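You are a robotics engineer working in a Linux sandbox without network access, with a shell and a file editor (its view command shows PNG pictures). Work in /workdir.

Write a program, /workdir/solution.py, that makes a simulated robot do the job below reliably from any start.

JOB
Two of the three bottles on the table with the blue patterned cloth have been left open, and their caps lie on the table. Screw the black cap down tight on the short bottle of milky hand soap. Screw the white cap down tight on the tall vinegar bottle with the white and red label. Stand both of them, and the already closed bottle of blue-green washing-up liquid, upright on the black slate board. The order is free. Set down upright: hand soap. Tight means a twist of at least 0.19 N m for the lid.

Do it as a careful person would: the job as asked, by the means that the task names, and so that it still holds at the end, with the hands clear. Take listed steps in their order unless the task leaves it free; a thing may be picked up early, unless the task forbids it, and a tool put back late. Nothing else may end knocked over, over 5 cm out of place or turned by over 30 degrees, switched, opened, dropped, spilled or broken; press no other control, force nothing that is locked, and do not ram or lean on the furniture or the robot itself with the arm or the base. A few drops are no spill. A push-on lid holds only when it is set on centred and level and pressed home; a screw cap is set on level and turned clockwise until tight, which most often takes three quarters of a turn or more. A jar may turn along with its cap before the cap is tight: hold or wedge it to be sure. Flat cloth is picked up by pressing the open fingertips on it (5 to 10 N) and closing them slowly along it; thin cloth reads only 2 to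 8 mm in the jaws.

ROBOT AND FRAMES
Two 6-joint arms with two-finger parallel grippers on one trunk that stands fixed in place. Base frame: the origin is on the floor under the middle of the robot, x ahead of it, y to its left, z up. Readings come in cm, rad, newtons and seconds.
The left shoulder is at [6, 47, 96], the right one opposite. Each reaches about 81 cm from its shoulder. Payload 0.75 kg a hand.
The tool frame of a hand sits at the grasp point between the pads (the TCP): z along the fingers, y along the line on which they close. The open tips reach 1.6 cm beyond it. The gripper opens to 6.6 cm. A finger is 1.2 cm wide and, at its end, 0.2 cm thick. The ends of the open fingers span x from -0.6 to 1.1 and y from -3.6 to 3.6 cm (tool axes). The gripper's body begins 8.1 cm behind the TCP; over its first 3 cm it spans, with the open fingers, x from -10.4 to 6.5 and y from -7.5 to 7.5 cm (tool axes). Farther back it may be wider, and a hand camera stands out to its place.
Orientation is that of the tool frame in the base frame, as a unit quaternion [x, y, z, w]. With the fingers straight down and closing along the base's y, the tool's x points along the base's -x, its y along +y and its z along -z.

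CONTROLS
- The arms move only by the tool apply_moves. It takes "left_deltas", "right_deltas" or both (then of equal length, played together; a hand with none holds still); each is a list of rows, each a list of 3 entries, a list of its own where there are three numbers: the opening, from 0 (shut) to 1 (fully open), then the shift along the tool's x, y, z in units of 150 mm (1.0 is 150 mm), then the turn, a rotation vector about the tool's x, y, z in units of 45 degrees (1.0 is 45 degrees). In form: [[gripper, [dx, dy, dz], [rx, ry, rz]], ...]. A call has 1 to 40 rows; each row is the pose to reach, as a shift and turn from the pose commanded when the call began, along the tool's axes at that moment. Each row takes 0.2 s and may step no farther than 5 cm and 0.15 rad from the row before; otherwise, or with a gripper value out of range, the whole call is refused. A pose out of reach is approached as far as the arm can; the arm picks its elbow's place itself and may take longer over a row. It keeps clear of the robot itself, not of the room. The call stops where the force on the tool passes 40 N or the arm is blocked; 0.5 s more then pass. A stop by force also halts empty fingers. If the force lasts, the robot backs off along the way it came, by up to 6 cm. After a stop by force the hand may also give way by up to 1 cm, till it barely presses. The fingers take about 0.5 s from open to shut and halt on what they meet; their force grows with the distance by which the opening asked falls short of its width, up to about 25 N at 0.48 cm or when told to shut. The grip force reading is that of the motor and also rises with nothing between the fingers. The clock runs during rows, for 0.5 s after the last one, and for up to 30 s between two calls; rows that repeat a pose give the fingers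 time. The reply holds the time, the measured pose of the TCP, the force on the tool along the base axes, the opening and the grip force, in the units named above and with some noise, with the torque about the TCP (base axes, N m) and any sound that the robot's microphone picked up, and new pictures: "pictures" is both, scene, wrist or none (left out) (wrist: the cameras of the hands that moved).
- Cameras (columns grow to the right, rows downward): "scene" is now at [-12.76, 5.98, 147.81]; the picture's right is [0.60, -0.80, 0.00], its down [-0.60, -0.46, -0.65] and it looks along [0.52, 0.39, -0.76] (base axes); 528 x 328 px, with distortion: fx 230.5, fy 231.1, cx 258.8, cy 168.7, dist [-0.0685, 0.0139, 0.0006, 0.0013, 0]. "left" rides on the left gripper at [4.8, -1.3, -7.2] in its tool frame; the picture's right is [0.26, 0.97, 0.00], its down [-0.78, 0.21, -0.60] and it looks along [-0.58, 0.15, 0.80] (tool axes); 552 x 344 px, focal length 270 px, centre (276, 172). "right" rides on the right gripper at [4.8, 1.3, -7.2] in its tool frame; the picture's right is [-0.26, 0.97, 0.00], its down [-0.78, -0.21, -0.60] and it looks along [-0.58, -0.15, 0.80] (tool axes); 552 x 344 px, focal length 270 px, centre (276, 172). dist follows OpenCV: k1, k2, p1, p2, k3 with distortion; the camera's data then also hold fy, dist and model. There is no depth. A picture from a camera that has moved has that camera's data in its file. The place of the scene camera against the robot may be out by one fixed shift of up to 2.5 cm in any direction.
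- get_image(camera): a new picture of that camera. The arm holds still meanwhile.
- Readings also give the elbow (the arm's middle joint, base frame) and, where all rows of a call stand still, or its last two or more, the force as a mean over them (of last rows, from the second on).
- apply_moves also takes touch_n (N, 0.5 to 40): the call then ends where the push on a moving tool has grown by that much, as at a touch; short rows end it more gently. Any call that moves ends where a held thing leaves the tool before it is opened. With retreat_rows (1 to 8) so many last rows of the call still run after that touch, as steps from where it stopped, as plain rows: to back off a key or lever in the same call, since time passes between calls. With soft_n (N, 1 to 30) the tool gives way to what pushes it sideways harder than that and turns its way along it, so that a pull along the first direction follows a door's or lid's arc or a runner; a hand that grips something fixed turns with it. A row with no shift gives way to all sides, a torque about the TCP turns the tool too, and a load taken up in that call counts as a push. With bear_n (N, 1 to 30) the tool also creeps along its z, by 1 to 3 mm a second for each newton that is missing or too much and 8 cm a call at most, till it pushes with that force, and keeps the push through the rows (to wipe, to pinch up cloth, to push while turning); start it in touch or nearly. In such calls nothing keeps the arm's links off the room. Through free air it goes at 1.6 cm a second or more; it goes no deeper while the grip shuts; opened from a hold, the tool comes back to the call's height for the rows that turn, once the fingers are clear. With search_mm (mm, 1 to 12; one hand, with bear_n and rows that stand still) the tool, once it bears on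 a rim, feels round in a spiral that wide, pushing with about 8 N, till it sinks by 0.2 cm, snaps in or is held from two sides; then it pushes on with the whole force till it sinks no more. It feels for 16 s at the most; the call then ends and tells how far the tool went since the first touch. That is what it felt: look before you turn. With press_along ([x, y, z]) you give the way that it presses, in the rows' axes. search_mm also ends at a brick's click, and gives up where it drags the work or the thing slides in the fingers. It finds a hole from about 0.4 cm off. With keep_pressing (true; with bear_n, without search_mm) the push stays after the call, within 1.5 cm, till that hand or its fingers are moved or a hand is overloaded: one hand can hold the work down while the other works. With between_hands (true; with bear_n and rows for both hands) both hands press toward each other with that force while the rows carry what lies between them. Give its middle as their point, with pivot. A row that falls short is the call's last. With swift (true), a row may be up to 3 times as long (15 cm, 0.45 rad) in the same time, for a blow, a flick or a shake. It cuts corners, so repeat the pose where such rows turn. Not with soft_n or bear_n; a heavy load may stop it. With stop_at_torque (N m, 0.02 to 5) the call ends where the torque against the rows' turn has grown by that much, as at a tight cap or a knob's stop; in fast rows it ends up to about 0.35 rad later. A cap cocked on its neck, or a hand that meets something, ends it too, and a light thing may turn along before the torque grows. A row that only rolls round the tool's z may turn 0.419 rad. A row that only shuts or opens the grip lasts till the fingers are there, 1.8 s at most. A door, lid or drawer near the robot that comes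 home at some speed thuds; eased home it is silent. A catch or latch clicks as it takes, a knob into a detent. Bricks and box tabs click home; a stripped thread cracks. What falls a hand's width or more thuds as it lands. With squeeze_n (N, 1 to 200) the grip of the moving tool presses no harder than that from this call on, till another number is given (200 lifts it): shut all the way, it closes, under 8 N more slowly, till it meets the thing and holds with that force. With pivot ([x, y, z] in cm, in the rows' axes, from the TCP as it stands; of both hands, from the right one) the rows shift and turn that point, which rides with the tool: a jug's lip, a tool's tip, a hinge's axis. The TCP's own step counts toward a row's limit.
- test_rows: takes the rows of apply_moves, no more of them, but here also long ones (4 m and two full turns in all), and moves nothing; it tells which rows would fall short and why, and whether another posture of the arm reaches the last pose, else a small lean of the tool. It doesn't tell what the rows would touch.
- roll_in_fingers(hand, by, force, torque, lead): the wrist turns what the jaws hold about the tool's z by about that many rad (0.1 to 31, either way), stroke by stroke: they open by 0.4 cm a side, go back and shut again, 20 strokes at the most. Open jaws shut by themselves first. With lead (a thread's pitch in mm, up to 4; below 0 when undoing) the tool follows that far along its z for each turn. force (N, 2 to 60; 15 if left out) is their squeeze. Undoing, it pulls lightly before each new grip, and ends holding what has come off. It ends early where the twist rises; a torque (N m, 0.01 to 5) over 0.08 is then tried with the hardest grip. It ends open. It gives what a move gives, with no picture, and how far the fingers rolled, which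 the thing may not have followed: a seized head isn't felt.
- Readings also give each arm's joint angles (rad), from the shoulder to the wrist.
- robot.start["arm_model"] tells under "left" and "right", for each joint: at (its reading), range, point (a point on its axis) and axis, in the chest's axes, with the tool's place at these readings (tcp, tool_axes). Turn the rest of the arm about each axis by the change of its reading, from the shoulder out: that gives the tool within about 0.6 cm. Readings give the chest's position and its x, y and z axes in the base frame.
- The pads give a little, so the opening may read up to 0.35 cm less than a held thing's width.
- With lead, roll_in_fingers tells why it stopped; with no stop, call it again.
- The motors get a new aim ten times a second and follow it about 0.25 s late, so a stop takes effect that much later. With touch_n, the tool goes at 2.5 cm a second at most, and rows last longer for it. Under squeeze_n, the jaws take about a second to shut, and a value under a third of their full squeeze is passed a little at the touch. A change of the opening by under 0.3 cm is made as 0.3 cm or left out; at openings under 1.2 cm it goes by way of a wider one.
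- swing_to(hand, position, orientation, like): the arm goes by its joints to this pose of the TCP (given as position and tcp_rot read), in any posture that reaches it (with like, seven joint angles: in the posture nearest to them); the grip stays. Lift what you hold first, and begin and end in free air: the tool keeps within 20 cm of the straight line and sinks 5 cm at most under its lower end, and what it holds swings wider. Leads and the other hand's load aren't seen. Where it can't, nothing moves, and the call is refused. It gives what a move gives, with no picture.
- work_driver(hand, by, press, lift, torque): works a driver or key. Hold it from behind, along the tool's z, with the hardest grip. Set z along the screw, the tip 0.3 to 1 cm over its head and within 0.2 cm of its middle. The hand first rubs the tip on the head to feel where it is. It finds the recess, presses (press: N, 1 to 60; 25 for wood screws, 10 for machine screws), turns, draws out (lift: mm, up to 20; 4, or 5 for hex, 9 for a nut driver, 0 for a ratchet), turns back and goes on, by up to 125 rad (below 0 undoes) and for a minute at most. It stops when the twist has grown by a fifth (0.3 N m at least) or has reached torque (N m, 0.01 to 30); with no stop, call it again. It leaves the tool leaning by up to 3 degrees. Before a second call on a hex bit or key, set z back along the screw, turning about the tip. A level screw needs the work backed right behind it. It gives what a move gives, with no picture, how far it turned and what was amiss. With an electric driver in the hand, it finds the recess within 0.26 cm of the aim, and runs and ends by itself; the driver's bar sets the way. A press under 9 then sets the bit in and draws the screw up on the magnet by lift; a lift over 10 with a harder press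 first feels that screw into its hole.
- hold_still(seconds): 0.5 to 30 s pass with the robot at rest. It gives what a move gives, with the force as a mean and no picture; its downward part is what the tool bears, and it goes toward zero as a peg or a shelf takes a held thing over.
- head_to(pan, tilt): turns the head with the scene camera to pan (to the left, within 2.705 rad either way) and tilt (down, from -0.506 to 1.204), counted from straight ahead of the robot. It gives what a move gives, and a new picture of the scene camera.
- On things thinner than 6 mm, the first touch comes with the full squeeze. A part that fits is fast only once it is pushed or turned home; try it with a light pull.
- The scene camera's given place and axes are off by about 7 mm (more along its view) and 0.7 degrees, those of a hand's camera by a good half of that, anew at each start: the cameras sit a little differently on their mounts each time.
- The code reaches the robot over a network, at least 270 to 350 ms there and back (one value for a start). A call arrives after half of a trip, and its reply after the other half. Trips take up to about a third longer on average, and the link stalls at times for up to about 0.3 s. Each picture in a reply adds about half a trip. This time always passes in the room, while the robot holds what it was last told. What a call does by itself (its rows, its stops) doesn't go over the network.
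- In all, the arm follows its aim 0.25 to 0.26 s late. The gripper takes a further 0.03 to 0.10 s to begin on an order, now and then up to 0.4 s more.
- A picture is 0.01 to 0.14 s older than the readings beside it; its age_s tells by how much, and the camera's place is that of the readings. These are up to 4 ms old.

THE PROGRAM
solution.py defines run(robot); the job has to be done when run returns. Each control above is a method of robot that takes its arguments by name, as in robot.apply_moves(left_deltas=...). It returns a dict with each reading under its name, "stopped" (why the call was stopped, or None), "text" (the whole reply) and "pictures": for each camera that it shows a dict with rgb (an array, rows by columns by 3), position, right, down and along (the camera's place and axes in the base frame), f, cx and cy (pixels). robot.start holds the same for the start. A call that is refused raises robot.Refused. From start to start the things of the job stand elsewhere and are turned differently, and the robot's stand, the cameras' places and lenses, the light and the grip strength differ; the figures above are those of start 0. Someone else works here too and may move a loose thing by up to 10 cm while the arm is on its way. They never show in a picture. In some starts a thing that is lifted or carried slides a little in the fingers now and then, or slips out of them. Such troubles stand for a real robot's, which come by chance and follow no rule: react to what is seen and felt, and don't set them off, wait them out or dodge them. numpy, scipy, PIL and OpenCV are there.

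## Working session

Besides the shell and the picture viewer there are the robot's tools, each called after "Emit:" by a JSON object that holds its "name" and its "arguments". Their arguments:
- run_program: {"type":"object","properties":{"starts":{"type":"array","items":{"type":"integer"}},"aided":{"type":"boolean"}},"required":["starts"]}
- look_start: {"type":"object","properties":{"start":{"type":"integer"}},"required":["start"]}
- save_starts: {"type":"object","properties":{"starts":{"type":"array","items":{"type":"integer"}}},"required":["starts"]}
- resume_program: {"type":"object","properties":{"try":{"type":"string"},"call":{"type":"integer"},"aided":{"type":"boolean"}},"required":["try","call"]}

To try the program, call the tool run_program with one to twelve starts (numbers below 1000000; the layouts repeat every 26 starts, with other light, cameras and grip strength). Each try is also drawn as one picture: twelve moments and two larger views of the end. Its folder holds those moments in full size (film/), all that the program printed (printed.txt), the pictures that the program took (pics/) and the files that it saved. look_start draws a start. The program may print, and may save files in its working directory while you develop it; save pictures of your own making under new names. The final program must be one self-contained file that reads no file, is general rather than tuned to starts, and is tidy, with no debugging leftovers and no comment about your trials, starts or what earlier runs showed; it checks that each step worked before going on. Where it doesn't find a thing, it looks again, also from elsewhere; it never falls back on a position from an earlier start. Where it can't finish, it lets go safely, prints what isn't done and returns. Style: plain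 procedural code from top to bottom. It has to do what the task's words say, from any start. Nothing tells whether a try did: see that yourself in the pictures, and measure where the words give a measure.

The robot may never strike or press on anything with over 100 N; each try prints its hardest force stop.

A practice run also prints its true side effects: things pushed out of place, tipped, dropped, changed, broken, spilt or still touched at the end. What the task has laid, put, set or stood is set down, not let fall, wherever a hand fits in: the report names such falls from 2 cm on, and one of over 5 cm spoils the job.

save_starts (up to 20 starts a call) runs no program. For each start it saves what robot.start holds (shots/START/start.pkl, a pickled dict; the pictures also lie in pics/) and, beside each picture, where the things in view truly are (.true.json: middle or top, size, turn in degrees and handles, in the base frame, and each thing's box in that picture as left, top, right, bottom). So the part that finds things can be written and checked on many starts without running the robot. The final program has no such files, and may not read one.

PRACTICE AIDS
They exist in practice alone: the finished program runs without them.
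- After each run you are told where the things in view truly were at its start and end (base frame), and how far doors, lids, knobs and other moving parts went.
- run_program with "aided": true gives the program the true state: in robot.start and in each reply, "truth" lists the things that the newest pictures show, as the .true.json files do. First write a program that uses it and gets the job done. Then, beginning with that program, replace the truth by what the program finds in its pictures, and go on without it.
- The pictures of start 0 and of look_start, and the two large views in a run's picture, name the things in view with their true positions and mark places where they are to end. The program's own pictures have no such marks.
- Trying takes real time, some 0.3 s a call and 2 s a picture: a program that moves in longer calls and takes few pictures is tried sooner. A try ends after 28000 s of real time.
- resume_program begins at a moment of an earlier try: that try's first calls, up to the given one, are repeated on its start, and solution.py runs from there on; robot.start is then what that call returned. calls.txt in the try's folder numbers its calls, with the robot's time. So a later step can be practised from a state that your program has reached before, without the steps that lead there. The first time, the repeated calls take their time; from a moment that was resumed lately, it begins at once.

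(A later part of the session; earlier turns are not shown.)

```bash
cd /workdir/dev; cat p3_vision.py p4_detect.py
```

```text
# ---------------------------------------------------------------- cameras and calibration

def new_view(reply, camera):
    """A picture with its camera's pose, and a mask that leaves out the fingers."""
    picture = reply["pictures"][camera]
    lens = np.array([[picture["f"], 0, picture["cx"] - 0.5],
                     [0, picture.get("fy", picture["f"]), picture["cy"] - 0.5], [0, 0, 1.0]])
    rgb = np.ascontiguousarray(picture["rgb"], np.uint8)
    mask = np.full(rgb.shape[:2], 255, np.uint8)
    if picture.get("dist") is not None:
        rgb, mask = (cv2.undistort(a, lens, np.array(picture["dist"])) for a in (rgb, mask))
    view = {"camera": camera, "rgb": rgb, "mask": mask, "lens": lens, "log": None}
    if camera == "scene":
        view["t"], view["R"] = given_pose(picture)
        return view
    view["q"] = read_joints(camera)
    view["t"], view["R"] = camera_pose(view, arms[camera]["calibration"])
    tcp, tool = tool_pose(camera)
    for side in (-1, 1):
        corners = (FINGER + [0, finger_gap(camera) / 2, 0]) * [1, side, 1]
        view = masked(view, tcp + corners @ tool.T)
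    if not arms[camera]["calibration"].any():
        view["mask"] = cv2.erode(view["mask"], np.ones((21, 21)))
    return view


def masked(view, points):
    """The view without what lies within the outline of these points."""
    pixels = np.clip(project(view, points), -3000, 3000).astype(np.int32)
    return {**view, "mask": cv2.fillConvexPoly(view["mask"].copy(), cv2.convexHull(pixels), 0), "log": None}


def camera_pose(view, calibration):
    """Where a hand's camera is by the arm's calibrated model."""
    tcp, tool = forward(view["camera"], view["q"] + calibration[:6], calibration)[:2]
    place, axes = arms[view["camera"]]["mount"]
    return tcp + tool @ (place + calibration[11:14]), tool @ rot_exp(calibration[14:]) @ axes


def project(view, points):
    c = (np.asarray(points, float) - view["t"]) @ view["R"] @ view["lens"].T
    return c[..., :2] / np.maximum(c[..., 2:], 1e-3)


def unproject(view, pixels, z):
    rays = np.c_[pixels, np.ones(len(pixels))] @ np.linalg.inv(view["lens"]).T @ view["R"].T
    return view["t"] + rays * ((z - view["t"][2]) / rays[:, 2:])


def nudged(view, step):
    return {**view, "t": view["t"] + step[:3], "R": rot_exp(step[3:]) @ view["R"]}


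def from_above(view, image, z, box, pitch):
    """The picture as it lies on the level plane at z: columns run along x, rows along y."""
    x0, x1, y0, y1 = box
    plane = np.c_[[pitch, 0, 0], [0, pitch, 0], [x0, y0, z] - view["t"]]
    size = int((x1 - x0) / pitch) + 1, int((y1 - y0) / pitch) + 1
    homography = view["lens"] @ view["R"].T @ plane
    flags = cv2.INTER_LINEAR | cv2.WARP_INVERSE_MAP
    seen = cv2.warpPerspective(view["mask"], homography, size, flags=flags) == 255
    x, y = np.meshgrid(x0 + pitch * np.arange(size[0]) - view["t"][0],
                       y0 + pitch * np.arange(size[1]) - view["t"][1], sparse=True)
    height = view["t"][2] - z
    seen &= x * view["R"][0, 2] + y * view["R"][1, 2] > height * view["R"][2, 2]
    seen &= np.hypot(x, y) < 2.4 * height
    return cv2.warpPerspective(image, homography, size, flags=flags), seen


def cloth_box():
    return 18.0, 90.0, state["middle"] - CLOTH_WIDTH / 2 - 2, state["middle"] + CLOTH_WIDTH / 2 + 2


def cloth_pattern(view, pitch):
    """The cloth's pattern from above, with light and shade evened out."""
    grey = cv2.cvtColor(view["rgb"], cv2.COLOR_RGB2GRAY).astype(np.float32)
    blur = 0.3 * pitch * view["lens"][0, 0] / (view["t"][2] - state["table"])
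    grey, seen = from_above(view, cv2.GaussianBlur(grey, (0, 0), blur), state["table"], cloth_box(), pitch)
    weight = seen.astype(np.float32)

    def smooth(image, sigma):
        return (cv2.GaussianBlur(image * weight, (0, 0), sigma)
                / (cv2.GaussianBlur(weight, (0, 0), sigma) + 1e-4))

    grey = np.log(grey + 10)
    detail = smooth(grey, 0.7) - smooth(grey, 0.9 / pitch)
    return detail / np.sqrt(smooth(detail ** 2, 1.2 / pitch) + 0.02 ** 2) * weight, seen


def cloth_marks(view):
    """Pixels and descriptors of the marks in the cloth's pattern."""
    pitch = 0.14
    pattern, seen = cloth_pattern(view, pitch)
    image = np.clip(128 + 45 * pattern, 0, 255).astype(np.uint8)
    sift = cv2.SIFT_create(1800)
    found = sift.detect(image, cv2.erode(seen.astype(np.uint8), np.ones((9, 9))))
    found = [cv2.KeyPoint(*k.pt, k.size, 0, k.response, k.octave)
             for k in {k.pt: k for k in found}.values()]
    if not found:
        return np.zeros((0, 2)), np.zeros((0, 128), np.float32)
    found, descriptors = sift.compute(image, found)
    places = (np.array([k.pt for k in found]) - 0.25) * pitch + cloth_box()[::2]
    return project(view, np.c_[places, np.full(len(places), state["table"])]), descriptors


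def match_marks(places_a, looks_a, places_b, looks_b, reach):
    """Index pairs of marks that look alike, lie within reach and agree on one plane."""
    none = np.zeros(0, int), np.zeros(0, int)
    if min(len(places_a), len(places_b)) < 15:
        return none
    unlike = (looks_a ** 2).sum(1)[:, None] + (looks_b ** 2).sum(1) - 2 * looks_a @ looks_b.T
    a, b = places_a[:, :2].astype(np.float32), places_b[:, :2].astype(np.float32)
    unlike[(a ** 2).sum(1)[:, None] + (b ** 2).sum(1) - 2 * a @ b.T > reach ** 2] = np.inf
    j = unlike.argmin(1)
    i = np.nonzero((unlike.argmin(0)[j] == np.arange(len(j))) & (unlike.min(1) < 260 ** 2))[0]
    if len(i) < 15:
        return none
    agree = cv2.findHomography(a[i], b[j[i]], cv2.RANSAC, 0.25, maxIters=3000)[1]
    i = i[agree[:, 0] > 0] if agree is not None else i[:0]
    return (i, j[i]) if len(i) >= 15 else none


def adjust(views, pairs):
    """Fit both arms' calibrations, the table's height and each view's small slack to the matches."""
    size = len(CALIBRATION_SPREAD)
    spread = np.r_[1.0, np.tile(CALIBRATION_SPREAD, 2), np.tile(SLACK, len(views))]
    x = np.zeros(len(spread))
    columns = [np.r_[0, 1 + size * HANDS.index(view["camera"]) + np.arange(size),
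                     1 + 2 * size + 6 * k + np.arange(6)] for k, view in enumerate(views)]

    def posed(k, step=0.0):
        own = x[columns[k]] + step
        t, axes = camera_pose(views[k], own[1:-6])
        return nudged({**views[k], "t": t - own[0] * UP, "R": axes}, own[-6:])

    def transfer(a, b, pixels_a, pixels_b):
        return np.r_[project(b, unproject(a, pixels_a, TABLE)) - pixels_b,
                     project(a, unproject(b, pixels_b, TABLE)) - pixels_a].ravel()

    def offset(moved, view):
        return np.r_[moved["t"] - view["t"], rot_log(moved["R"] @ view["R"].T)]

    for width in (50, 10, 3, 1.5, 1, 1, 1):
        now = [posed(k) for k in range(len(views))]
        chain = np.zeros((len(views), 6, len(x)))
        for k, view in enumerate(now):
            chain[k][:, columns[k]] = slopes(lambda s: offset(posed(k, s), view), size + 7)[1]
        normal, pull = np.diag(spread ** -2.0), -x / spread ** 2
        for (i, j), pixels in pairs.items():
            error, slope = slopes(
                lambda s: transfer(nudged(now[i], s[:6]), nudged(now[j], s[6:]), *pixels), 12)
            weighted = slope.T / (1 + (error / width) ** 2) / width ** 2
            link = np.vstack(chain[[i, j]])
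            normal += link.T @ (weighted @ slope) @ link
            pull -= link.T @ (weighted @ error)
        x += np.linalg.solve(normal, pull)
    state["table"] = TABLE + x[0]
    for k, view in enumerate(views):
        fitted = posed(k)
        view.update(t=fitted["t"] + x[0] * UP, R=fitted["R"])
    for k, hand in enumerate(HANDS):
        arms[hand]["calibration"] = x[1 + size * k:][:size]


def calibrate(views):
    """Calibrate the arms from overlapping views of the cloth. True if enough of them matched."""
    for reach in (12.0, 1.5):
        marks = [cloth_marks(view) for view in views]
        places = [unproject(v, m[0], state["table"]) for v, m in zip(views, marks)]
        pairs, shared = {}, np.zeros(len(views))
        for a in range(len(views)):
            for b in range(a):
                i, j = match_marks(places[a], marks[a][1], places[b], marks[b][1], reach)
                if len(i):
                    pairs[a, b] = marks[a][0][i], marks[b][0][j]
                    shared[[a, b]] += len(i)
        adjust(views, pairs)
    note('shared', shared.astype(int))
    return all(sum(count > 60 for view, count in zip(views, shared) if view["camera"] == hand) >= 4
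               for hand in HANDS)


def find_cloth(view):
    """The y of the blue cloth's middle in the scene camera's picture, or None."""
    rgb, seen = from_above(view, view["rgb"], TABLE, (25, 80, -90, 90), 1.0)
    rgb = cv2.blur(rgb, (3, 3)).astype(float) + 5
    blue = (seen & (rgb[..., 0] < 0.7 * rgb[..., 1:].mean(-1))).mean(1)
    shares = ndimage.uniform_filter1d(blue, CLOTH_WIDTH, mode="constant")
    return shares.argmax() - 90.0 if shares.max() > 0.35 else None


# ---------------------------------------------------------------- finding things

# Colours as ranges of log brightness and of log red over green, and the most log blue over green.
DARK = (2.0, 4.4, -0.2, 0.4, 0.5)
GREY = (2.0, 6.0, -0.2, 0.4, 0.3)
CREAM = (4.0, 6.0, -0.15, 0.28, 0.16)
PALE = (3.7, 6.0, -0.38, 0.2, 0.1)
RED_OR_LABEL = (2.5, 6.0, -0.15, 2.0, 0.5)
# What shows of each thing: upright cylinders as two half widths, bottom, top and colour.
LOOKS = {
    "hand soap": [((3.1, 3.1), 0.2, 6.2, CREAM)],
    "vinegar": [((2.45, 2.45), 0.2, 9.2, RED_OR_LABEL), ((1.5, 1.5), 24.8, 25.2, CREAM)],
    "washing-up liquid": [((3.7, 2.2), 0.3, 9.5, PALE), ((1.5, 1.5), 18.5, 20.1, PALE)],
    "black cap": [((1.5, 1.5), 0, 1.6, GREY)],
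    "white cap": [((1.5, 1.5), 0, 1.6, GREY)],
}
ROUND = np.linspace(-np.pi, np.pi, 24, endpoint=False) + np.pi / 24


def colours_at(view, points):
    """Log colours where the points fall in the picture; NaN where they are hidden."""
    if view["log"] is None:
        view["log"] = np.log(cv2.GaussianBlur(view["rgb"].astype(np.float32), (0, 0), 0.6) + 6)
        view["log"][view["mask"] < 255] = np.nan
    pixels = project(view, points).astype(np.float32)
    return cv2.remap(view["log"], pixels, None, cv2.INTER_LINEAR, borderValue=(np.nan,) * 3)


def in_sight(view, point):
    return bool(np.isfinite(colours_at(view, point[None, None])).all())


def likeness(colours, colour):
    red, green, blue = np.moveaxis(colours, -1, 0)
    margins = [(green - colour[0]) / 0.4, (colour[1] - green) / 0.4, (red - green - colour[2]) / 0.1,
               (colour[3] - red + green) / 0.1, (colour[4] - blue + green) / 0.1]
    return np.clip(np.min(margins, axis=0) + 0.7, 0, 1)


def contrast(a, b):
    d = a - b
    return np.tanh((d[..., 1] / 0.4) ** 2 + ((d[..., 0] - d[..., 1:].mean(-1)) / 0.25) ** 2)


def outline(view, feet, shape, bottom, top):
    """The outline of an upright cylinder on each foot, as spokes from its axis and their heights.

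    shape is the matrix that takes a unit circle to the cylinder's section."""
    toward = (view["t"] - feet)[:, :2] @ np.linalg.inv(shape).T
    flank = np.arccos(np.minimum(1 / np.linalg.norm(toward, axis=1, keepdims=True), 1))
    angles, heights = ROUND + 0 * flank, np.where(np.abs(ROUND) < flank, bottom, top)
    if top - bottom > 2:
        rungs = np.where(flank > 0.8, np.linspace(bottom, top, 6)[1:-1], top)
        angles = np.c_[angles, flank + 0 * rungs, -flank + 0 * rungs]
        heights = np.c_[heights, rungs, rungs]
    angles = angles + np.arctan2(toward[:, 1:], toward[:, :1])
    return np.stack([np.cos(angles), np.sin(angles)], -1) @ np.r_[shape, [[0, 0]]].T, heights[..., None] * UP


def support(view, feet, shape, bottom, top, colour, reach):
    """For each foot: the share of a cylinder's outline that the picture bears out, and that it shows."""
    spokes, heights = outline(view, feet, shape, bottom, top)
    points = feet[:, None] + spokes + heights
    normals = spokes / np.linalg.norm(spokes, axis=-1, keepdims=True)
    pixel = np.linalg.norm(points - view["t"], axis=-1, keepdims=True) / view["lens"][0, 0]
    step = normals * np.maximum(reach, 1.3 * pixel)
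    outside = colours_at(view, points + step)
    if top - bottom < 2:
        points = feet[:, None] + spokes + top * UP
    core = colours_at(view, points - 0.7 * spokes)
    if top - bottom < 1:
        # So low a cylinder is the ring round an open neck, whose core is clear.
        inside = colours_at(view, points - 0.15 * normals)
        fit = likeness(inside, colour) * contrast(inside, core)
    else:
        inside = colours_at(view, points - step)
        fit = likeness(inside, colour) * likeness(core, colour)
    fit *= contrast(inside, outside)
    seen = np.isfinite(fit).mean(1)
    return np.nan_to_num(fit).mean(1) ** 2 / (seen + 1e-6), seen


def part_scores(views, feet, part, reach):
    """How well the pictures bear out a cylinder on each foot; an oval one is tried in all turns."""
    widths, best = part[0], 0.0
    for yaw in np.linspace(0, np.pi, 1 if widths[0] == widths[1] else 9, endpoint=False):
        shape = turn(2, yaw)[:2, :2] * widths
        shown, seen = np.sum([support(view, feet, shape, *part[1:], reach) for view in views], axis=0)
        best = np.maximum(best, shown / np.maximum(seen + 0.12 * (len(views) - 1), 0.6))
    return best


def scores(views, feet, parts, reach):
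    """How well the pictures bear out a thing on each foot: its body, and its top where that shows."""
    body = part_scores(views, feet, parts[0], reach)
    return np.sqrt(body * (0.2 + part_scores(views, feet, parts[1], reach))) if parts[1:] else body


def grid(centre, half, step):
    x, y = np.meshgrid(*(c + np.arange(-h, h + 1e-6, step) for c, h in zip(centre, half)))
    return np.c_[x.ravel(), y.ravel(), np.zeros(x.size)]


def looks_of(name):
    if name in state["capped"] and name in CAP_OF:
        return [LOOKS[name][0], ((1.5, 1.5), MOUTH[name] - 1.2, MOUTH[name] + 0.4, GREY)]
    return LOOKS[name]


def best_foot(parts, views, feet):
    """The likeliest of the feet for a thing with these parts, refined, and its score."""
    feet = feet + floor_at(feet)[:, None] * UP
    if len(views) > 2 and len(feet) > 4000:
        tops = np.array([likeness(colours_at(view, feet[None] + parts[0][2] * UP), parts[0][3])[0]
                         for view in views])
        feet = feet[np.argsort(-np.nansum(tops, 0) / (np.isfinite(tops).sum(0) + 1))[:4000]]
    feet = feet[np.argsort(-scores(views, feet, parts, 0.3))[:len(feet) // 80 + 1]]
    feet = (feet[:, None] + grid((0, 0), (0.15, 0.15), 0.15)).reshape(-1, 3)
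    rough = scores(views, feet, parts, 0.3)
    feet = feet[rough.argmax()] + grid((0, 0), (0.4, 0.4), 0.05)
    fine = scores(views, feet, parts, 0.12)
    return feet[fine >= 0.95 * fine.max()].mean(0), rough.max()


def vacant(feet, others):
    """Those of the feet on which none of the other things stands."""
    for other in others:
        feet = feet[np.linalg.norm((feet - things[other])[:, :2], axis=1) > LOOKS[other][0][0][1] + 1]
    return feet


def find_thing(name, views, found):
    """Search the whole cloth, but favour the place where a bottle was last seen."""
    foot, score = best_foot(looks_of(name), views, vacant(grid((50, state["middle"]), (31, 36), 0.42), found))
    if name in MOUTH and name in things and np.linalg.norm(foot - things[name]) > 1.5:
        near, near_score = best_foot(looks_of(name), views, grid(things[name], (1.2, 1.2), 0.3))
        note('elsewhere', name, foot, score, near, near_score)
        if near_score > 0.75 * score:
            return near, near_score
    return foot, score


def brightness(foot, views):
    """The middle one of the log brightnesses that the top of a cap has in the views."""
    return np.nanmedian([colours_at(view, foot[None, None] + 1.6 * UP)[..., 1] for view in views])


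def hull(cylinders):
    """Points that enclose upright cylinders, given by radius and top."""
    return np.array([[radius * np.cos(a), radius * np.sin(a), z]
                     for radius, top in cylinders for z in (0, top) for a in ROUND])


def find_slate(views):
    """The pose of the slate that best covers the dark part of the cloth, or None."""
    pitch, corner = 0.5, cloth_box()[::2]
    dark, count = 0.0, 0.3
    for view in views:
        for name, foot in things.items():
            view = masked(view, foot + hull(SHAPES[name]))
        rgb, seen = from_above(view, view["rgb"], state["table"] + SLATE[2] / 2, cloth_box(), pitch)
        dark = dark + seen * (2 * likeness(np.log(cv2.GaussianBlur(rgb, (3, 3), 0) + 6.0), DARK) - 1)
        count = count + seen
    spots, yaws, matches = grid((0, 0), (20, 20), pitch)[:, :2], np.radians(np.arange(-90, 90, 1.5)), []
    for yaw in yaws:
        gap = (np.abs(spots @ turn(2, yaw)[:2, :2]) - SLATE[:2] / 2).max(1).reshape(81, 81)
        template = np.clip(-gap / 0.3, -1, 1) * (gap < 2.5)
        matches.append(cv2.filter2D(dark / count, -1, template / np.abs(template).sum(),
                                    borderType=cv2.BORDER_CONSTANT))
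    matches = np.array(matches)
    k, row, column = np.unravel_index(matches.argmax(), matches.shape)
    note('slate', np.array([column, row]) * pitch + corner, np.degrees(yaws[k]), matches.max())
    if state["slate"]:
        x, y = np.rint((state["slate"][0] - corner) / pitch).astype(int)
        note('   before', matches[yaws == state["slate"][1], y, x])
        if matches[yaws == state["slate"][1], y, x] > max(matches.max() - 0.15, 0.05):
            return state["slate"]
    return (np.array([column, row]) * pitch + corner, yaws[k]) if matches.max() > 0.25 else None


# Edges as arcs round an upright axis: radius, height, and the span of angles from the near side.
CAP_EDGES = [(1.45, 0.0, 0, 70), (1.40, 1.6, 0, 70), (1.44, 1.55, 110, 180)]
RING_EDGES = [(1.47, -0.2, 0, 80), (1.47, 0.2, 100, 180), (1.27, 0.2, 0, 80), (1.27, -0.2, 100, 180)]


def edge_strength(view, centres, axes, edges, width):
    """How much the colour changes across the edges, for each centre and direction of the axis."""
    radius, height, angle = np.array([(r, h, sign * a) for r, h, first, last in edges for sign in (-1, 1)
                                      for a in np.radians(np.arange(first + 4, last, 8))]).T[..., None]
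    across = np.cross(axes, view["t"] - centres)
    across /= np.linalg.norm(across, axis=1, keepdims=True)
    normals = np.cos(angle) * np.cross(across, axes)[:, None] + np.sin(angle) * across[:, None]
    points = centres[:, None] + height * axes[:, None] + radius * normals
    step = normals * width * np.linalg.norm(view["t"] - centres[0]) / view["lens"][0, 0]
    change = colours_at(view, points + step) - colours_at(view, points - step)
    strength = np.tanh(np.linalg.norm(change, axis=-1) / 0.6)
    return np.nansum(strength, 1) / (np.isfinite(strength).sum(1) + 10)


def fit_edges(view, centre, frame, edges, spread):
    """Fit a shift along the frame's axes and a lean about its y; returns them and the edges' strength."""
    best, spread = np.zeros(4), np.array(spread)
    for scale, width in ((1.0, 2.5), (0.3, 1.5), (0.15, 1.0), (0.08, 1.0)):
        trials = best + scale * spread * state["random"].uniform(-1, 1, (3000, 4))
        axes = turn(1, trials[:, 3])[..., 2] @ frame.T
        strength = edge_strength(view, centre + trials[:, :3] @ frame.T, axes, edges, width)
        best = trials[(strength - 0.03 * ((trials / spread) ** 2).sum(1)).argmax()]
    return best, strength.max()


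def find_held_cap(view, hand):
    """The middle of the held cap's lower rim in the tool's axes, its lean, and the view without it."""
    tcp, axes = tool_pose(hand)
    frame = axes @ turn(0, np.pi)
    fit = fit_edges(view, tcp + CAP_GRIP * axes[:, 2], frame, CAP_EDGES, [0.6, 0.3, 0.5, 0.25])[0]
    note('held cap', fit)
    rim = tcp + CAP_GRIP * axes[:, 2] + frame @ fit[:3]
    return (rim - tcp) @ axes, fit[3], masked(view, rim + hull([(1.6, 1.6)]) @ (frame @ turn(1, fit[3])).T)


def find_top(view, name):
    """Refine a bottle's place by its cap or by the ring on its neck. True if that was seen."""
    below, edges = (1.1, CAP_EDGES) if name in state["capped"] else (1.95, RING_EDGES)
    centre = things[name] + (MOUTH[name] - below) * UP
    fit, strength = fit_edges(view, centre, np.eye(3), edges, [1.2, 1.2, 0.35, 0.001])
    note('top', name, fit, strength)
    if strength > 0.35:
        things[name] = things[name] + fit[:3] * [1, 1, 0]
    return strength > 0.35
```

```bash
cd /workdir/dev; cat t_plan2.py; cat final.py; cat devhook.py; cat build.sh; cat offl.py; cat sv.py; ls; ls ..
```

```text
exec(open("/workdir/dev/offl.py").read())
def note(*a): pass
def put(h,q):
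    p,R=forward(h,q)[:2]; state['reply']=dict(state['reply']); state['reply'][h+'_position']=p; state['reply'][h+'_joint angles']=np.insert(q,2,0)
def layout(s,rng):
    T={}
    for f in glob.glob(f'/workdir/shots/{s}/pics/*.true.json'):
        for t in json.load(open(f))['things']:
            n=t['name'].split()[0]
            T[n+('%d'%t['centre'][1] if n=='lid' else '')]=t
    st=pickle.load(open(f'/workdir/shots/{s}/start.pkl','rb'))
    state.clear(); things.clear(); state.update(reply=st,table=TABLE,unsure=False,random=np.random.default_rng(0),capped={'washing-up liquid'},tight={'washing-up liquid'})
    for h in HANDS: set_up_arm(h,st)
    g=rng.normal(0,0.4,2)
    f=lambda t:np.r_[t['centre'][:2]+g+rng.normal(0,0.1,2),TABLE]
    things.update({'hand soap':f(T['hand']),'vinegar':f(T['vinegar']),'washing-up liquid':f(T['washing-up'])})
    x,y=things['hand soap'][:2]; y0=y-14
    things['black cap']=np.array([x-10,y0+17,TABLE]); things['white cap']=np.array([x-10,y0-17,TABLE])
    if s==25: y0=-15; things['black cap']=np.array([37,2.,TABLE]); things['white cap']=np.array([37,-32.,TABLE])
    state['middle']=y0+rng.normal(0,1); yaw=np.radians((T['slate']['yaw']+90)%180-90+rng.normal(0,1))
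    state['slate']=(np.array(T['slate']['centre'][:2])+g+rng.normal(0,0.3,2)+[0.2,0.4],yaw)
    for h in HANDS: put(h,rest_pose(h))
def go(hand,goal,ignore=()):
    for margin in (SAFE,2.0,1.2):
        if route(hand,goal,margin) is not None: return put(hand,goal)
    raise RuntimeError('no way '+hand)
def move_bottle(name,plan):
    h,w=plan['hand'],plan['way']; go(h,side_joints(h,things[name]+grip_height(name)*UP,w[0,2],plan['pitch'],8.0))
    put(h,side_joints(h,np.r_[w[-1,:2],floor_at(w[-1])+grip_height(name)],w[-1,2],plan['pitch'],8.0))
    things[name]=np.r_[w[-1,:2]+rng.normal(0,0.2,2),floor_at(w[-1])]
    OUT.append('%s%s c%.0f>%s'%(name[0],h[0],plan['cost'],'(%.0f,%.0f m%.1f)'%(*on_slate(things[name]),slate_margin(name,things[name])) if is_placed(name) else '%.0f,%.0f'%tuple(w[-1,:2])))
def cap_bottle(name,hand):
    cap=CAP_OF[name]; go(hand,top_joints(hand,things[cap]+(CAP_GRIP+6)*UP,plan_pick(hand,cap)[1])); del things[cap]
    go(hand,above_neck(hand,name)); o=OTHER[hand]
    hold=BODY_GRIP[name],plan_hold(o,name,things[name])[1],HOLD_PITCH; w=not can_come_at(o,name,*hold)
    if w: rest(hand); OUT.append('WAY')
    go(o,side_joints(o,things[name]+BODY_GRIP[name]*UP,*hold[1:],8.0))
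    if w:
        q=joints(o); put(o,side_joints(o,things[name]+BODY_GRIP[name]*UP,*hold[1:],0.4)); go(hand,above_neck(hand,name)); put(o,q)
    state['capped'].add(name); state['tight'].add(name); OUT.append('CAP'+name[0])
def simulate():
    for _ in range(14):
        rest_both()
        names = [name for name in NECK_GRIP if name not in state["tight"] or not is_placed(name)]
        if not names: return 'ok'
        if not any(advance(name) for name in names): OUT.append('ROOM'); make_room(names)
    return 'ENDLESS'
if __name__=='__main__':
  for s in eval(sys.argv[1]):
    for seed in range(int(sys.argv[2])):
        rng=np.random.default_rng(seed+100*s); layout(s,rng); OUT=[]; t=time.time()
        if sys.argv[3:]:
            for _ in range(100):
                n=rng.choice(list(things)+['slate']); a=rng.uniform(0,2*np.pi); d=rng.uniform(4,10)*np.array([np.cos(a),np.sin(a),0])
                if n=='slate':
                    old=state['slate']; state['slate']=(old[0]+d[:2],old[1])
                    if all(beyond(*slate_gaps(f))>SHAPES[k][0][0]+1 for k,f in things.items()): break
                    state['slate']=old
                elif standing_room(n,things[n]+d)>1.5 and (things[n]+d)[0]>24 and beyond(*slate_gaps(things[n]+d))>SHAPES[n][0][0]+1: things[n]=things[n]+d; break
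            OUT.append('[%s %s]'%(n,d[:2]))
        try: r=simulate()
        except RuntimeError as e: r='FAIL %s'%e
        print(s,seed,'%.0fs'%(time.time()-t),r,' '.join(OUT),flush=True)
"""Build the tidy solution.py from the parts."""
import ast,re,py_compile
src=''.join(open(f'/workdir/dev/{p}.py').read() for p in ['p0_head','p1_kin','p2_motion','p3_vision','p4_detect','p5_plan','p6_act'])
src=''.join(l for l in src.splitlines(True) if not re.match(r'\s*(note|checkpoint)\(',l))
tree=ast.parse(src)
open('/workdir/solution.py','w').write(src); py_compile.compile('/workdir/solution.py',doraise=True)
loads={n.id for n in ast.walk(tree) if isinstance(n,ast.Name) and isinstance(n.ctx,ast.Load)}
import builtins
top={n.name for n in tree.body if isinstance(n,ast.FunctionDef)}|{t.id for n in tree.body if isinstance(n,ast.Assign) for x in n.targets for t in ast.walk(x) if isinstance(t,ast.Name)}
print('unused top',top-loads)
stores={n.id for n in ast.walk(tree) if isinstance(n,ast.Name) and isinstance(n.ctx,ast.Store)}|{n.arg for n in ast.walk(tree) if isinstance(n,ast.arg)}|{n.name for n in ast.walk(tree) if isinstance(n,(ast.FunctionDef,ast.ExceptHandler))}|{(a.asname or a.name) for n in ast.walk(tree) if isinstance(n,(ast.Import,ast.ImportFrom)) for a in n.names}
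print('undefined',loads-stores-set(dir(builtins)))
for f in tree.body:
    if isinstance(f,ast.FunctionDef):
        st={n.id for n in ast.walk(f) if isinstance(n,ast.Name) and isinstance(n.ctx,ast.Store)}|{a.arg for a in f.args.args}
        ld={n.id for n in ast.walk(f) if isinstance(n,ast.Name) and isinstance(n.ctx,ast.Load)}
        if st-ld-{'_'}: print('unused in',f.name,st-ld-{'_'})
print(len(src.splitlines()),'lines; longest',max(map(len,src.splitlines())))


# ======== development only
import pickle, traceback, time, os
np.set_printoptions(precision=2,suppress=True,linewidth=200)
SEEN={}; TR=[]; LOG=[]; BASE=[0]; REAL=([],[])
_call=call
def call(control,**a):
    t=time.time(); r=_call(control,**a); REAL[bool(r.get('pictures'))].append(time.time()-t)
    LOG.append((control,r,{k:v for k,v in a.items() if not k.endswith('deltas')}))
    if 'truth' in r:
        for t in r['truth']:
            if t['name']!='lid':
                o=SEEN.get(t['name'])
                if o is not None and np.hypot(*(np.array(t['centre'])-o)[:2])>1.5 and not any(arms[h]['load'] and t['name'].startswith(arms[h]['load'][:4]) for h in HANDS): print('   [%d] MOVED'%ncall(),t['name'],o,t['centre'])
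                SEEN[t['name']]=t['centre']
        state['truth']=r['truth']; TR.append((ncall(),r.get('time_s'),r['truth']))
    if r.get('stopped'): print('   [%d] stopped:'%ncall(),r['stopped'][:150])
    for l in r['text'].split('\n'):
        if 'sound' in l or 'heard' in l or 'microphone' in l: print('   [%d]'%ncall(),l)
    return r
def ncall(): return BASE[0]+len(LOG)
def fmt(a): return '%.2f'%a if isinstance(a,(float,np.floating)) else str(a)
def tr(name):
    key={'washing-up liquid':'washing-up','hand soap':'hand','vinegar':'vinegar'}.get(name)
    for t in state.get('truth',[]):
        if key and t['name'].startswith(key): return ' true %s tilt %s yaw %s'%(t['centre'],t['tilt'],t['yaw'])
    return ''
def lids(name):
    T=state.get('truth',[]); b=[t for t in T if t['name'].startswith(name[:4])]
    if not b: return ''
    b=b[0]; l=[t for t in T if t['name']=='lid']
    if not l: return ''
    l=min(l,key=lambda t:np.hypot(*(np.array(t['centre'][:2])-b['centre'][:2])))
    return 'lid %s t%s y%s'%(l['centre'],l['tilt'],l['yaw'])
def everything(): return '; '.join('%s %s t%s'%(t['name'][:5],t['centre'],t['tilt']) for t in state.get('truth',[]))
def note(*a): print('[%d %.0fs]'%(ncall(),state['reply']['time_s']),*[fmt(x) for x in a],tr(a[1]) if len(a)>1 and isinstance(a[1],str) else '')
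VIEWS=[]
_take=take_view
def take_view(hand):
    v=_take(hand)
    VIEWS.append(dict(v,mask=v['mask'].copy(),call=ncall(),truth=state['reply'].get('truth'),things=dict(things),capped=set(state['capped']),slate=state['slate'],pose=tool_pose(hand),gap=finger_gap(hand),by='/'.join(f.name for f in traceback.extract_stack()[-3:-1])))
    return v
def checkpoint(label,**k):
    print('== checkpoint',ncall(),label)
    pickle.dump(({a:b for a,b in state.items() if a not in('robot','reply')},arms,things,k),open('ckpt_%d.pkl'%ncall(),'wb'))
def restore(robot,run,n):
    s,a,t,k=pickle.load(open(f'/workdir/runs/{run}/ckpt_{n}.pkl','rb'))
    state.update(s); arms.update(a); things.update(t); state.update(robot=robot,reply=robot.start); BASE[0]=n
    return k
def dump():
    for c,r,a in LOG:
        for cam in HANDS: r.get('pictures',{}).pop(cam,None)
    pickle.dump([('start',state['robot'].start,{})]+LOG,open('log.pkl','wb'))
    pickle.dump((VIEWS,{a:b for a,b in state.items() if a!='robot'},arms),open('views.pkl','wb'))
_run=run
def main(robot): _run(robot)
def run(robot):
    t=time.time()
    try: main(robot)
    except Exception: traceback.print_exc()
    dump(); print('real',round(time.time()-t),[(len(x),round(sum(x))) for x in REAL])
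#!/bin/sh
cd /workdir/dev; cat p0_head.py p1_kin.py p2_motion.py p3_vision.py p4_detect.py p5_plan.py p6_act.py devhook.py "$@" > ../solution.py; python3 -m py_compile ../solution.py
import sys,pickle,time,os,json,glob
PARTS=['p0_head','p1_kin','p2_motion','p3_vision','p4_detect','p5_plan','p6_act']
src=''.join(open(f'/workdir/dev/{p}.py').read() for p in PARTS if os.path.exists(f'/workdir/dev/{p}.py'))
exec(compile(src,'parts','exec'))
np.set_printoptions(precision=2,suppress=True,linewidth=200)
def load(run): return pickle.load(open(f'/workdir/runs/{run}/log.pkl','rb'))
def begin(L):
    state.clear(); things.clear(); state.update(reply=L[0][1],table=TABLE)
    for h in HANDS: set_up_arm(h,L[0][1])
def views_of(L,cams=HANDS):
    V=[]
    for n,(c,r,a) in enumerate(L):
        if 'left_position' in r: state['reply']=r
        if n==0: continue
        for cam in r.get('pictures',{}):
            if cam in cams: V.append(new_view(r,cam)); V[-1]['call']=n; V[-1]['truth']=r.get('truth'); V[-1]['gap']=state['reply'].get(cam+'_finger_gap')
    return V
def note(*a): print(*a)
def loadv(run):
    V,st,ar=pickle.load(open(f'/workdir/runs/{run}/views.pkl','rb')); state.clear(); state.update(st); arms.update(ar)
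    if len(arms['left']['calibration'])==16:
        p=f'/workdir/pics/cal_{run}.pkl'
        if not os.path.exists(p):
            W,pairs,_,_=pickle.load(open(f'/workdir/pics/pairs_{run}.pkl','rb')); S=[k for k,v in enumerate(W) if v['first']]
            adjust([W[k] for k in S],{k:p for k,p in pairs.items() if k[0] in S}); pickle.dump((arms,state['table']),open(p,'wb'))
        a,state['table']=pickle.load(open(p,'rb')); arms.update(a)
        for v in V: v['pose']=forward(v['camera'],v['q']+arms[v['camera']]['calibration'][:6])[:2]
    for v in V:
        v['t'],v['R']=camera_pose(v,arms[v['camera']]['calibration']); v['log']=None
    return V
def gam(v,g=0.75): return (255*(v['rgb'][:,:,::-1]/255.)**g).astype(np.uint8)
def sheet(ims,cols,sc=1.0):
    ims=[cv2.resize(i,None,fx=sc,fy=sc,interpolation=cv2.INTER_AREA if sc<1 else cv2.INTER_CUBIC) for i in ims]
    while len(ims)%cols: ims.append(ims[0]*0)
    cv2.imwrite('/workdir/pics/t.png',np.vstack([np.hstack(ims[i:i+cols]) for i in range(0,len(ims),cols)]))
KEY={'washing-up liquid':'wash','hand soap':'hand','vinegar':'vine'}
HALF={'washing-up liquid':9.9,'hand soap':7.9,'vinegar':13.4}
def truths(run):
    "true feet by call number, carried forward"
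    L=load(run); now={}; out={}
    for n,(c,r,a) in enumerate(L):
        T=r.get('truth')
        if T:
            for t in T:
                for k,p in KEY.items():
                    if t['name'].startswith(p): now[k]=np.array(t['centre'])-HALF[k]*UP
                if t['name'].startswith('slate'): now['slate']=np.array(t['centre'])
            for t in T:
                if t['name']=='lid' and t['centre'][2]<77:
                    c=np.array(t['centre'])-0.8*UP
                    ks=[k for k in('black cap','white cap') if k in now and np.linalg.norm(now[k]-c)<1]
                    if not ks: ks=['black cap' if c[1]>now.get('slate',[0,0])[1]+5 and 'black cap' not in now else 'white cap']
                    now[ks[0]]=c
        out[n]=dict(now)
    return out
def gauge(V,T):
    v=[v for v in V if v['things']][0]; t=T[v['call']]; G=[w for w in V if not w['things']][-14:]
    state['slate']=v['slate']; state['capped']={'washing-up liquid'}
    return np.mean([best_foot(LOOKS[k],G,grid(v['things'][k],(1.2,1.2),0.3))[0]-t[k] for k in ('black cap','white cap','hand soap') if k in t],0)
def target_of(v):
    tcp,ax=v['pose']; return min(v['things'],key=lambda k:np.linalg.norm(np.cross(v['things'][k][:2].tolist()+[tcp[2]]-tcp,np.r_[ax[:2,2],0]))+0.3*np.linalg.norm((v['things'][k]-tcp)[:2]))
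from offl import *
# sv.py run cols scale [first last | list]
V=loadv(sys.argv[1]); print(len(V),[(i,v['call'],v['camera'][0],v['by']) for i,v in enumerate(V)] if not sys.argv[4:] else '')
idx=eval('np.r_['+sys.argv[4]+']') if sys.argv[4:] else range(len(V)); ims=[]
for i in idx:
    v=V[i]; im=gam(v); cv2.putText(im,'%d c%d %s %s'%(i,v['call'],v['camera'][0],v['by']),(5,18),0,0.65,(0,255,255),2); ims.append(im)
sheet(ims,int(sys.argv[2]),float(sys.argv[3]))
build.sh
chk1.py
devhook.py
final.py
fitj.py
kin.py
offl.py
p0_head.py
p1_kin.py
p2_motion.py
p3_vision.py
p4_detect.py
p5_plan.py
p6_act.py
probe1.py
probe2.py
probe3.py
probe4.py
probe5.py
probe6.py
probelib.py
probelib2.py
showlog.py
slam0.py
sv.py
t_62.py
t_62b.py
t_acc.py
t_all.py
t_b.py
t_cal.py
t_caps.py
t_cloth.py
t_col.py
t_col2.py
t_conf.py
t_crop.py
t_crops.py
t_det.py
t_down.py
t_edge.py
t_ext.py
t_grip.py
t_lay.py
t_loc.py
t_loc2.py
t_maps.py
t_model.py
t_moved.py
t_n.py
t_near.py
t_ov.py
t_pairs.py
t_plan.py
t_plan2.py
t_plate.py
t_prior.py
t_prof.py
t_prof0.py
t_r.py
t_res.py
t_ring.py
t_rule.py
t_slate.py
t_slide.py
t_start.py
t_surv.py
t_tf.py
t_top.py
t_top2.py
t_vin.py
t_vp.py
tile.py
x_down.py
x_hold.py
x_lib.py
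x_screw.py
x_search.py
x_servo.py
x_set.py
x_slip.py
__pycache__
dev
mont.py
mont2.py
pics
runs
shots
solution.py
start0
summ.py
```

```bash
cd /workdir; python3 dev/final.py; grep -h "carry" runs/03[24]_*/printed.txt | python3 -c "
import sys,re,numpy as np,collections
D=collections.defaultdict(list)
for l in sys.stdin:
    m=re.search(r'carry (.*?) (\d\.\d+) \[(.*?)\]',l)
    D[m[1]].append([float(m[2])]+[float(x) for x in m[3].split()])
for k,v in D.items():
    v=np.array(v); print(k,len(v),np.percentile(v,[0,5,50,95,100],axis=0).round(2),sep='\n')
"; grep -h " move " runs/03[24]_*/printed.txt | head -30
```

```text
unused top {'run'}
undefined set()
1466 lines; longest 113
washing-up liquid
104
[[ 2.48 -0.41 -0.45 -0.52]
 [ 2.5  -0.26 -0.21 -0.39]
 [ 2.54 -0.01 -0.02 -0.12]
 [ 2.59  0.26  0.24  0.58]
 [ 2.6   0.3   0.35  0.77]]
hand soap
84
[[ 2.07 -0.31 -0.3  -0.32]
 [ 2.09 -0.25 -0.22 -0.23]
 [ 2.59 -0.05  0.    0.  ]
 [ 2.74  0.16  0.23  0.57]
 [ 2.74  0.23  0.29  0.65]]
vinegar
97
[[ 1.93 -0.24 -0.27 -0.95]
 [ 2.   -0.17 -0.2  -0.27]
 [ 2.08 -0.01  0.    0.07]
 [ 2.15  0.17  0.26  0.69]
 [ 2.37  0.35  0.46  0.83]]
[36 128s] move washing-up liquid right 0.30 [42.03 -7.81  1.92] [ 69.03 -10.81   0.87] 64.47 
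[54 173s] move hand soap left 0.30 [41.93  4.1  -0.7 ] [41.93 10.1  -0.7 ] 15.91 
[113 330s] move hand soap right 0.65 [42.24 10.18  0.7 ] [60.24 -9.32  0.17] 43.72 
[131 378s] move vinegar right 0.30 [ 31.7  -18.01  -0.35] [ 31.7  -13.51  -0.35] 2.20 
[188 511s] move vinegar right 0.30 [ 32.16 -13.98  -0.17] [51.66 -9.48 -0.17] 11.70 
[35 106s] move washing-up liquid left 0.30 [33.63  1.41 -2.27] [66.63  5.91 -0.87] 32.36 
[54 177s] move hand soap left 0.30 [37.31 19.24 -2.09] [37.31 14.74 -2.09] 11.10 
[101 323s] move hand soap left 0.30 [37.05 19.3  -2.09] [37.05 14.8  -2.09] 11.90 
[158 478s] move hand soap left 0.30 [37.16 14.95 -0.7 ] [56.66  5.95 -0.17] 12.01 
[174 524s] move vinegar right 0.30 [37.64 -8.82 -0.35] [ 37.64 -14.82  -0.35] 10.97 
[232 665s] move vinegar right 0.30 [ 37.95 -14.62   1.4 ] [48.45  4.88  1.4 ] 9.69 
[35 117s] move washing-up liquid right 0.30 [ 37.25 -17.07  -0.17] [ 73.25 -18.57   0.  ] 57.53 
[54 168s] move hand soap left 0.65 [37.61 -1.17 -1.92] [37.61 10.83 -1.92] 4.50 
[111 296s] move hand soap right 0.30 [37.75 10.93  0.7 ] [ 63.25 -17.57  -0.17] 21.84 
[129 345s] move vinegar right 0.30 [ 37.22 -29.26  -0.17] [ 26.72 -17.26  -0.17] 7.49 
[208 524s] move vinegar right 0.30 [ 27.02 -17.05  -0.17] [ 55.52 -20.05  -0.17] 12.88 
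[32 94s] move washing-up liquid left 0.30 [29.05 10.4  -1.22] [68.05  7.4  -0.87] 64.12 
[51 162s] move hand soap left 0.30 [36.74 24.14 -1.92] [38.24 13.64 -1.92] 9.26 
[110 299s] move hand soap left 0.30 [38.8  13.7  -0.52] [59.8   7.7  -0.17] 30.22 
[126 344s] move vinegar right 0.30 [ 29.81 -13.05  -0.17] [ 35.81 -14.55  -0.17] 6.72 
[184 485s] move vinegar left 0.30 [ 36.43 -14.45  -0.7 ] [51.43  6.55 -0.17] 11.58 
[35 104s] move washing-up liquid left 0.30 [37.68  7.04 -2.27] [66.18  5.54 -0.87] 51.85 
[53 174s] move vinegar right 0.30 [33.23 -1.93 -0.17] [ 36.23 -15.43  -0.17] 10.74 
[71 220s] move hand soap left 0.30 [37.57 18.84 -2.09] [33.07  9.84 -2.09] 6.35 
[127 351s] move hand soap left 0.65 [33.07  9.76 -0.17] [57.07  5.26 -0.35] 20.63 
[186 494s] move vinegar right 0.30 [ 36.75 -15.23   1.4 ] [48.75  4.27  1.4 ] 10.15 
[37 152s] move washing-up liquid left 0.30 [37.07  0.64 -0.7 ] [64.07  2.14 -0.35] 71.17 
[55 201s] move hand soap left 0.30 [36.84 14.13 -2.09] [41.34 12.63 -2.09] 25.00 
[112 343s] move hand soap left 0.30 [41.34 12.54 -0.35] [54.84 -0.96 -0.35] 33.98 
[129 388s] move vinegar left 0.30 [28.42 -7.49 -2.09] [23.92 -5.99 -2.09] 7.98 
```

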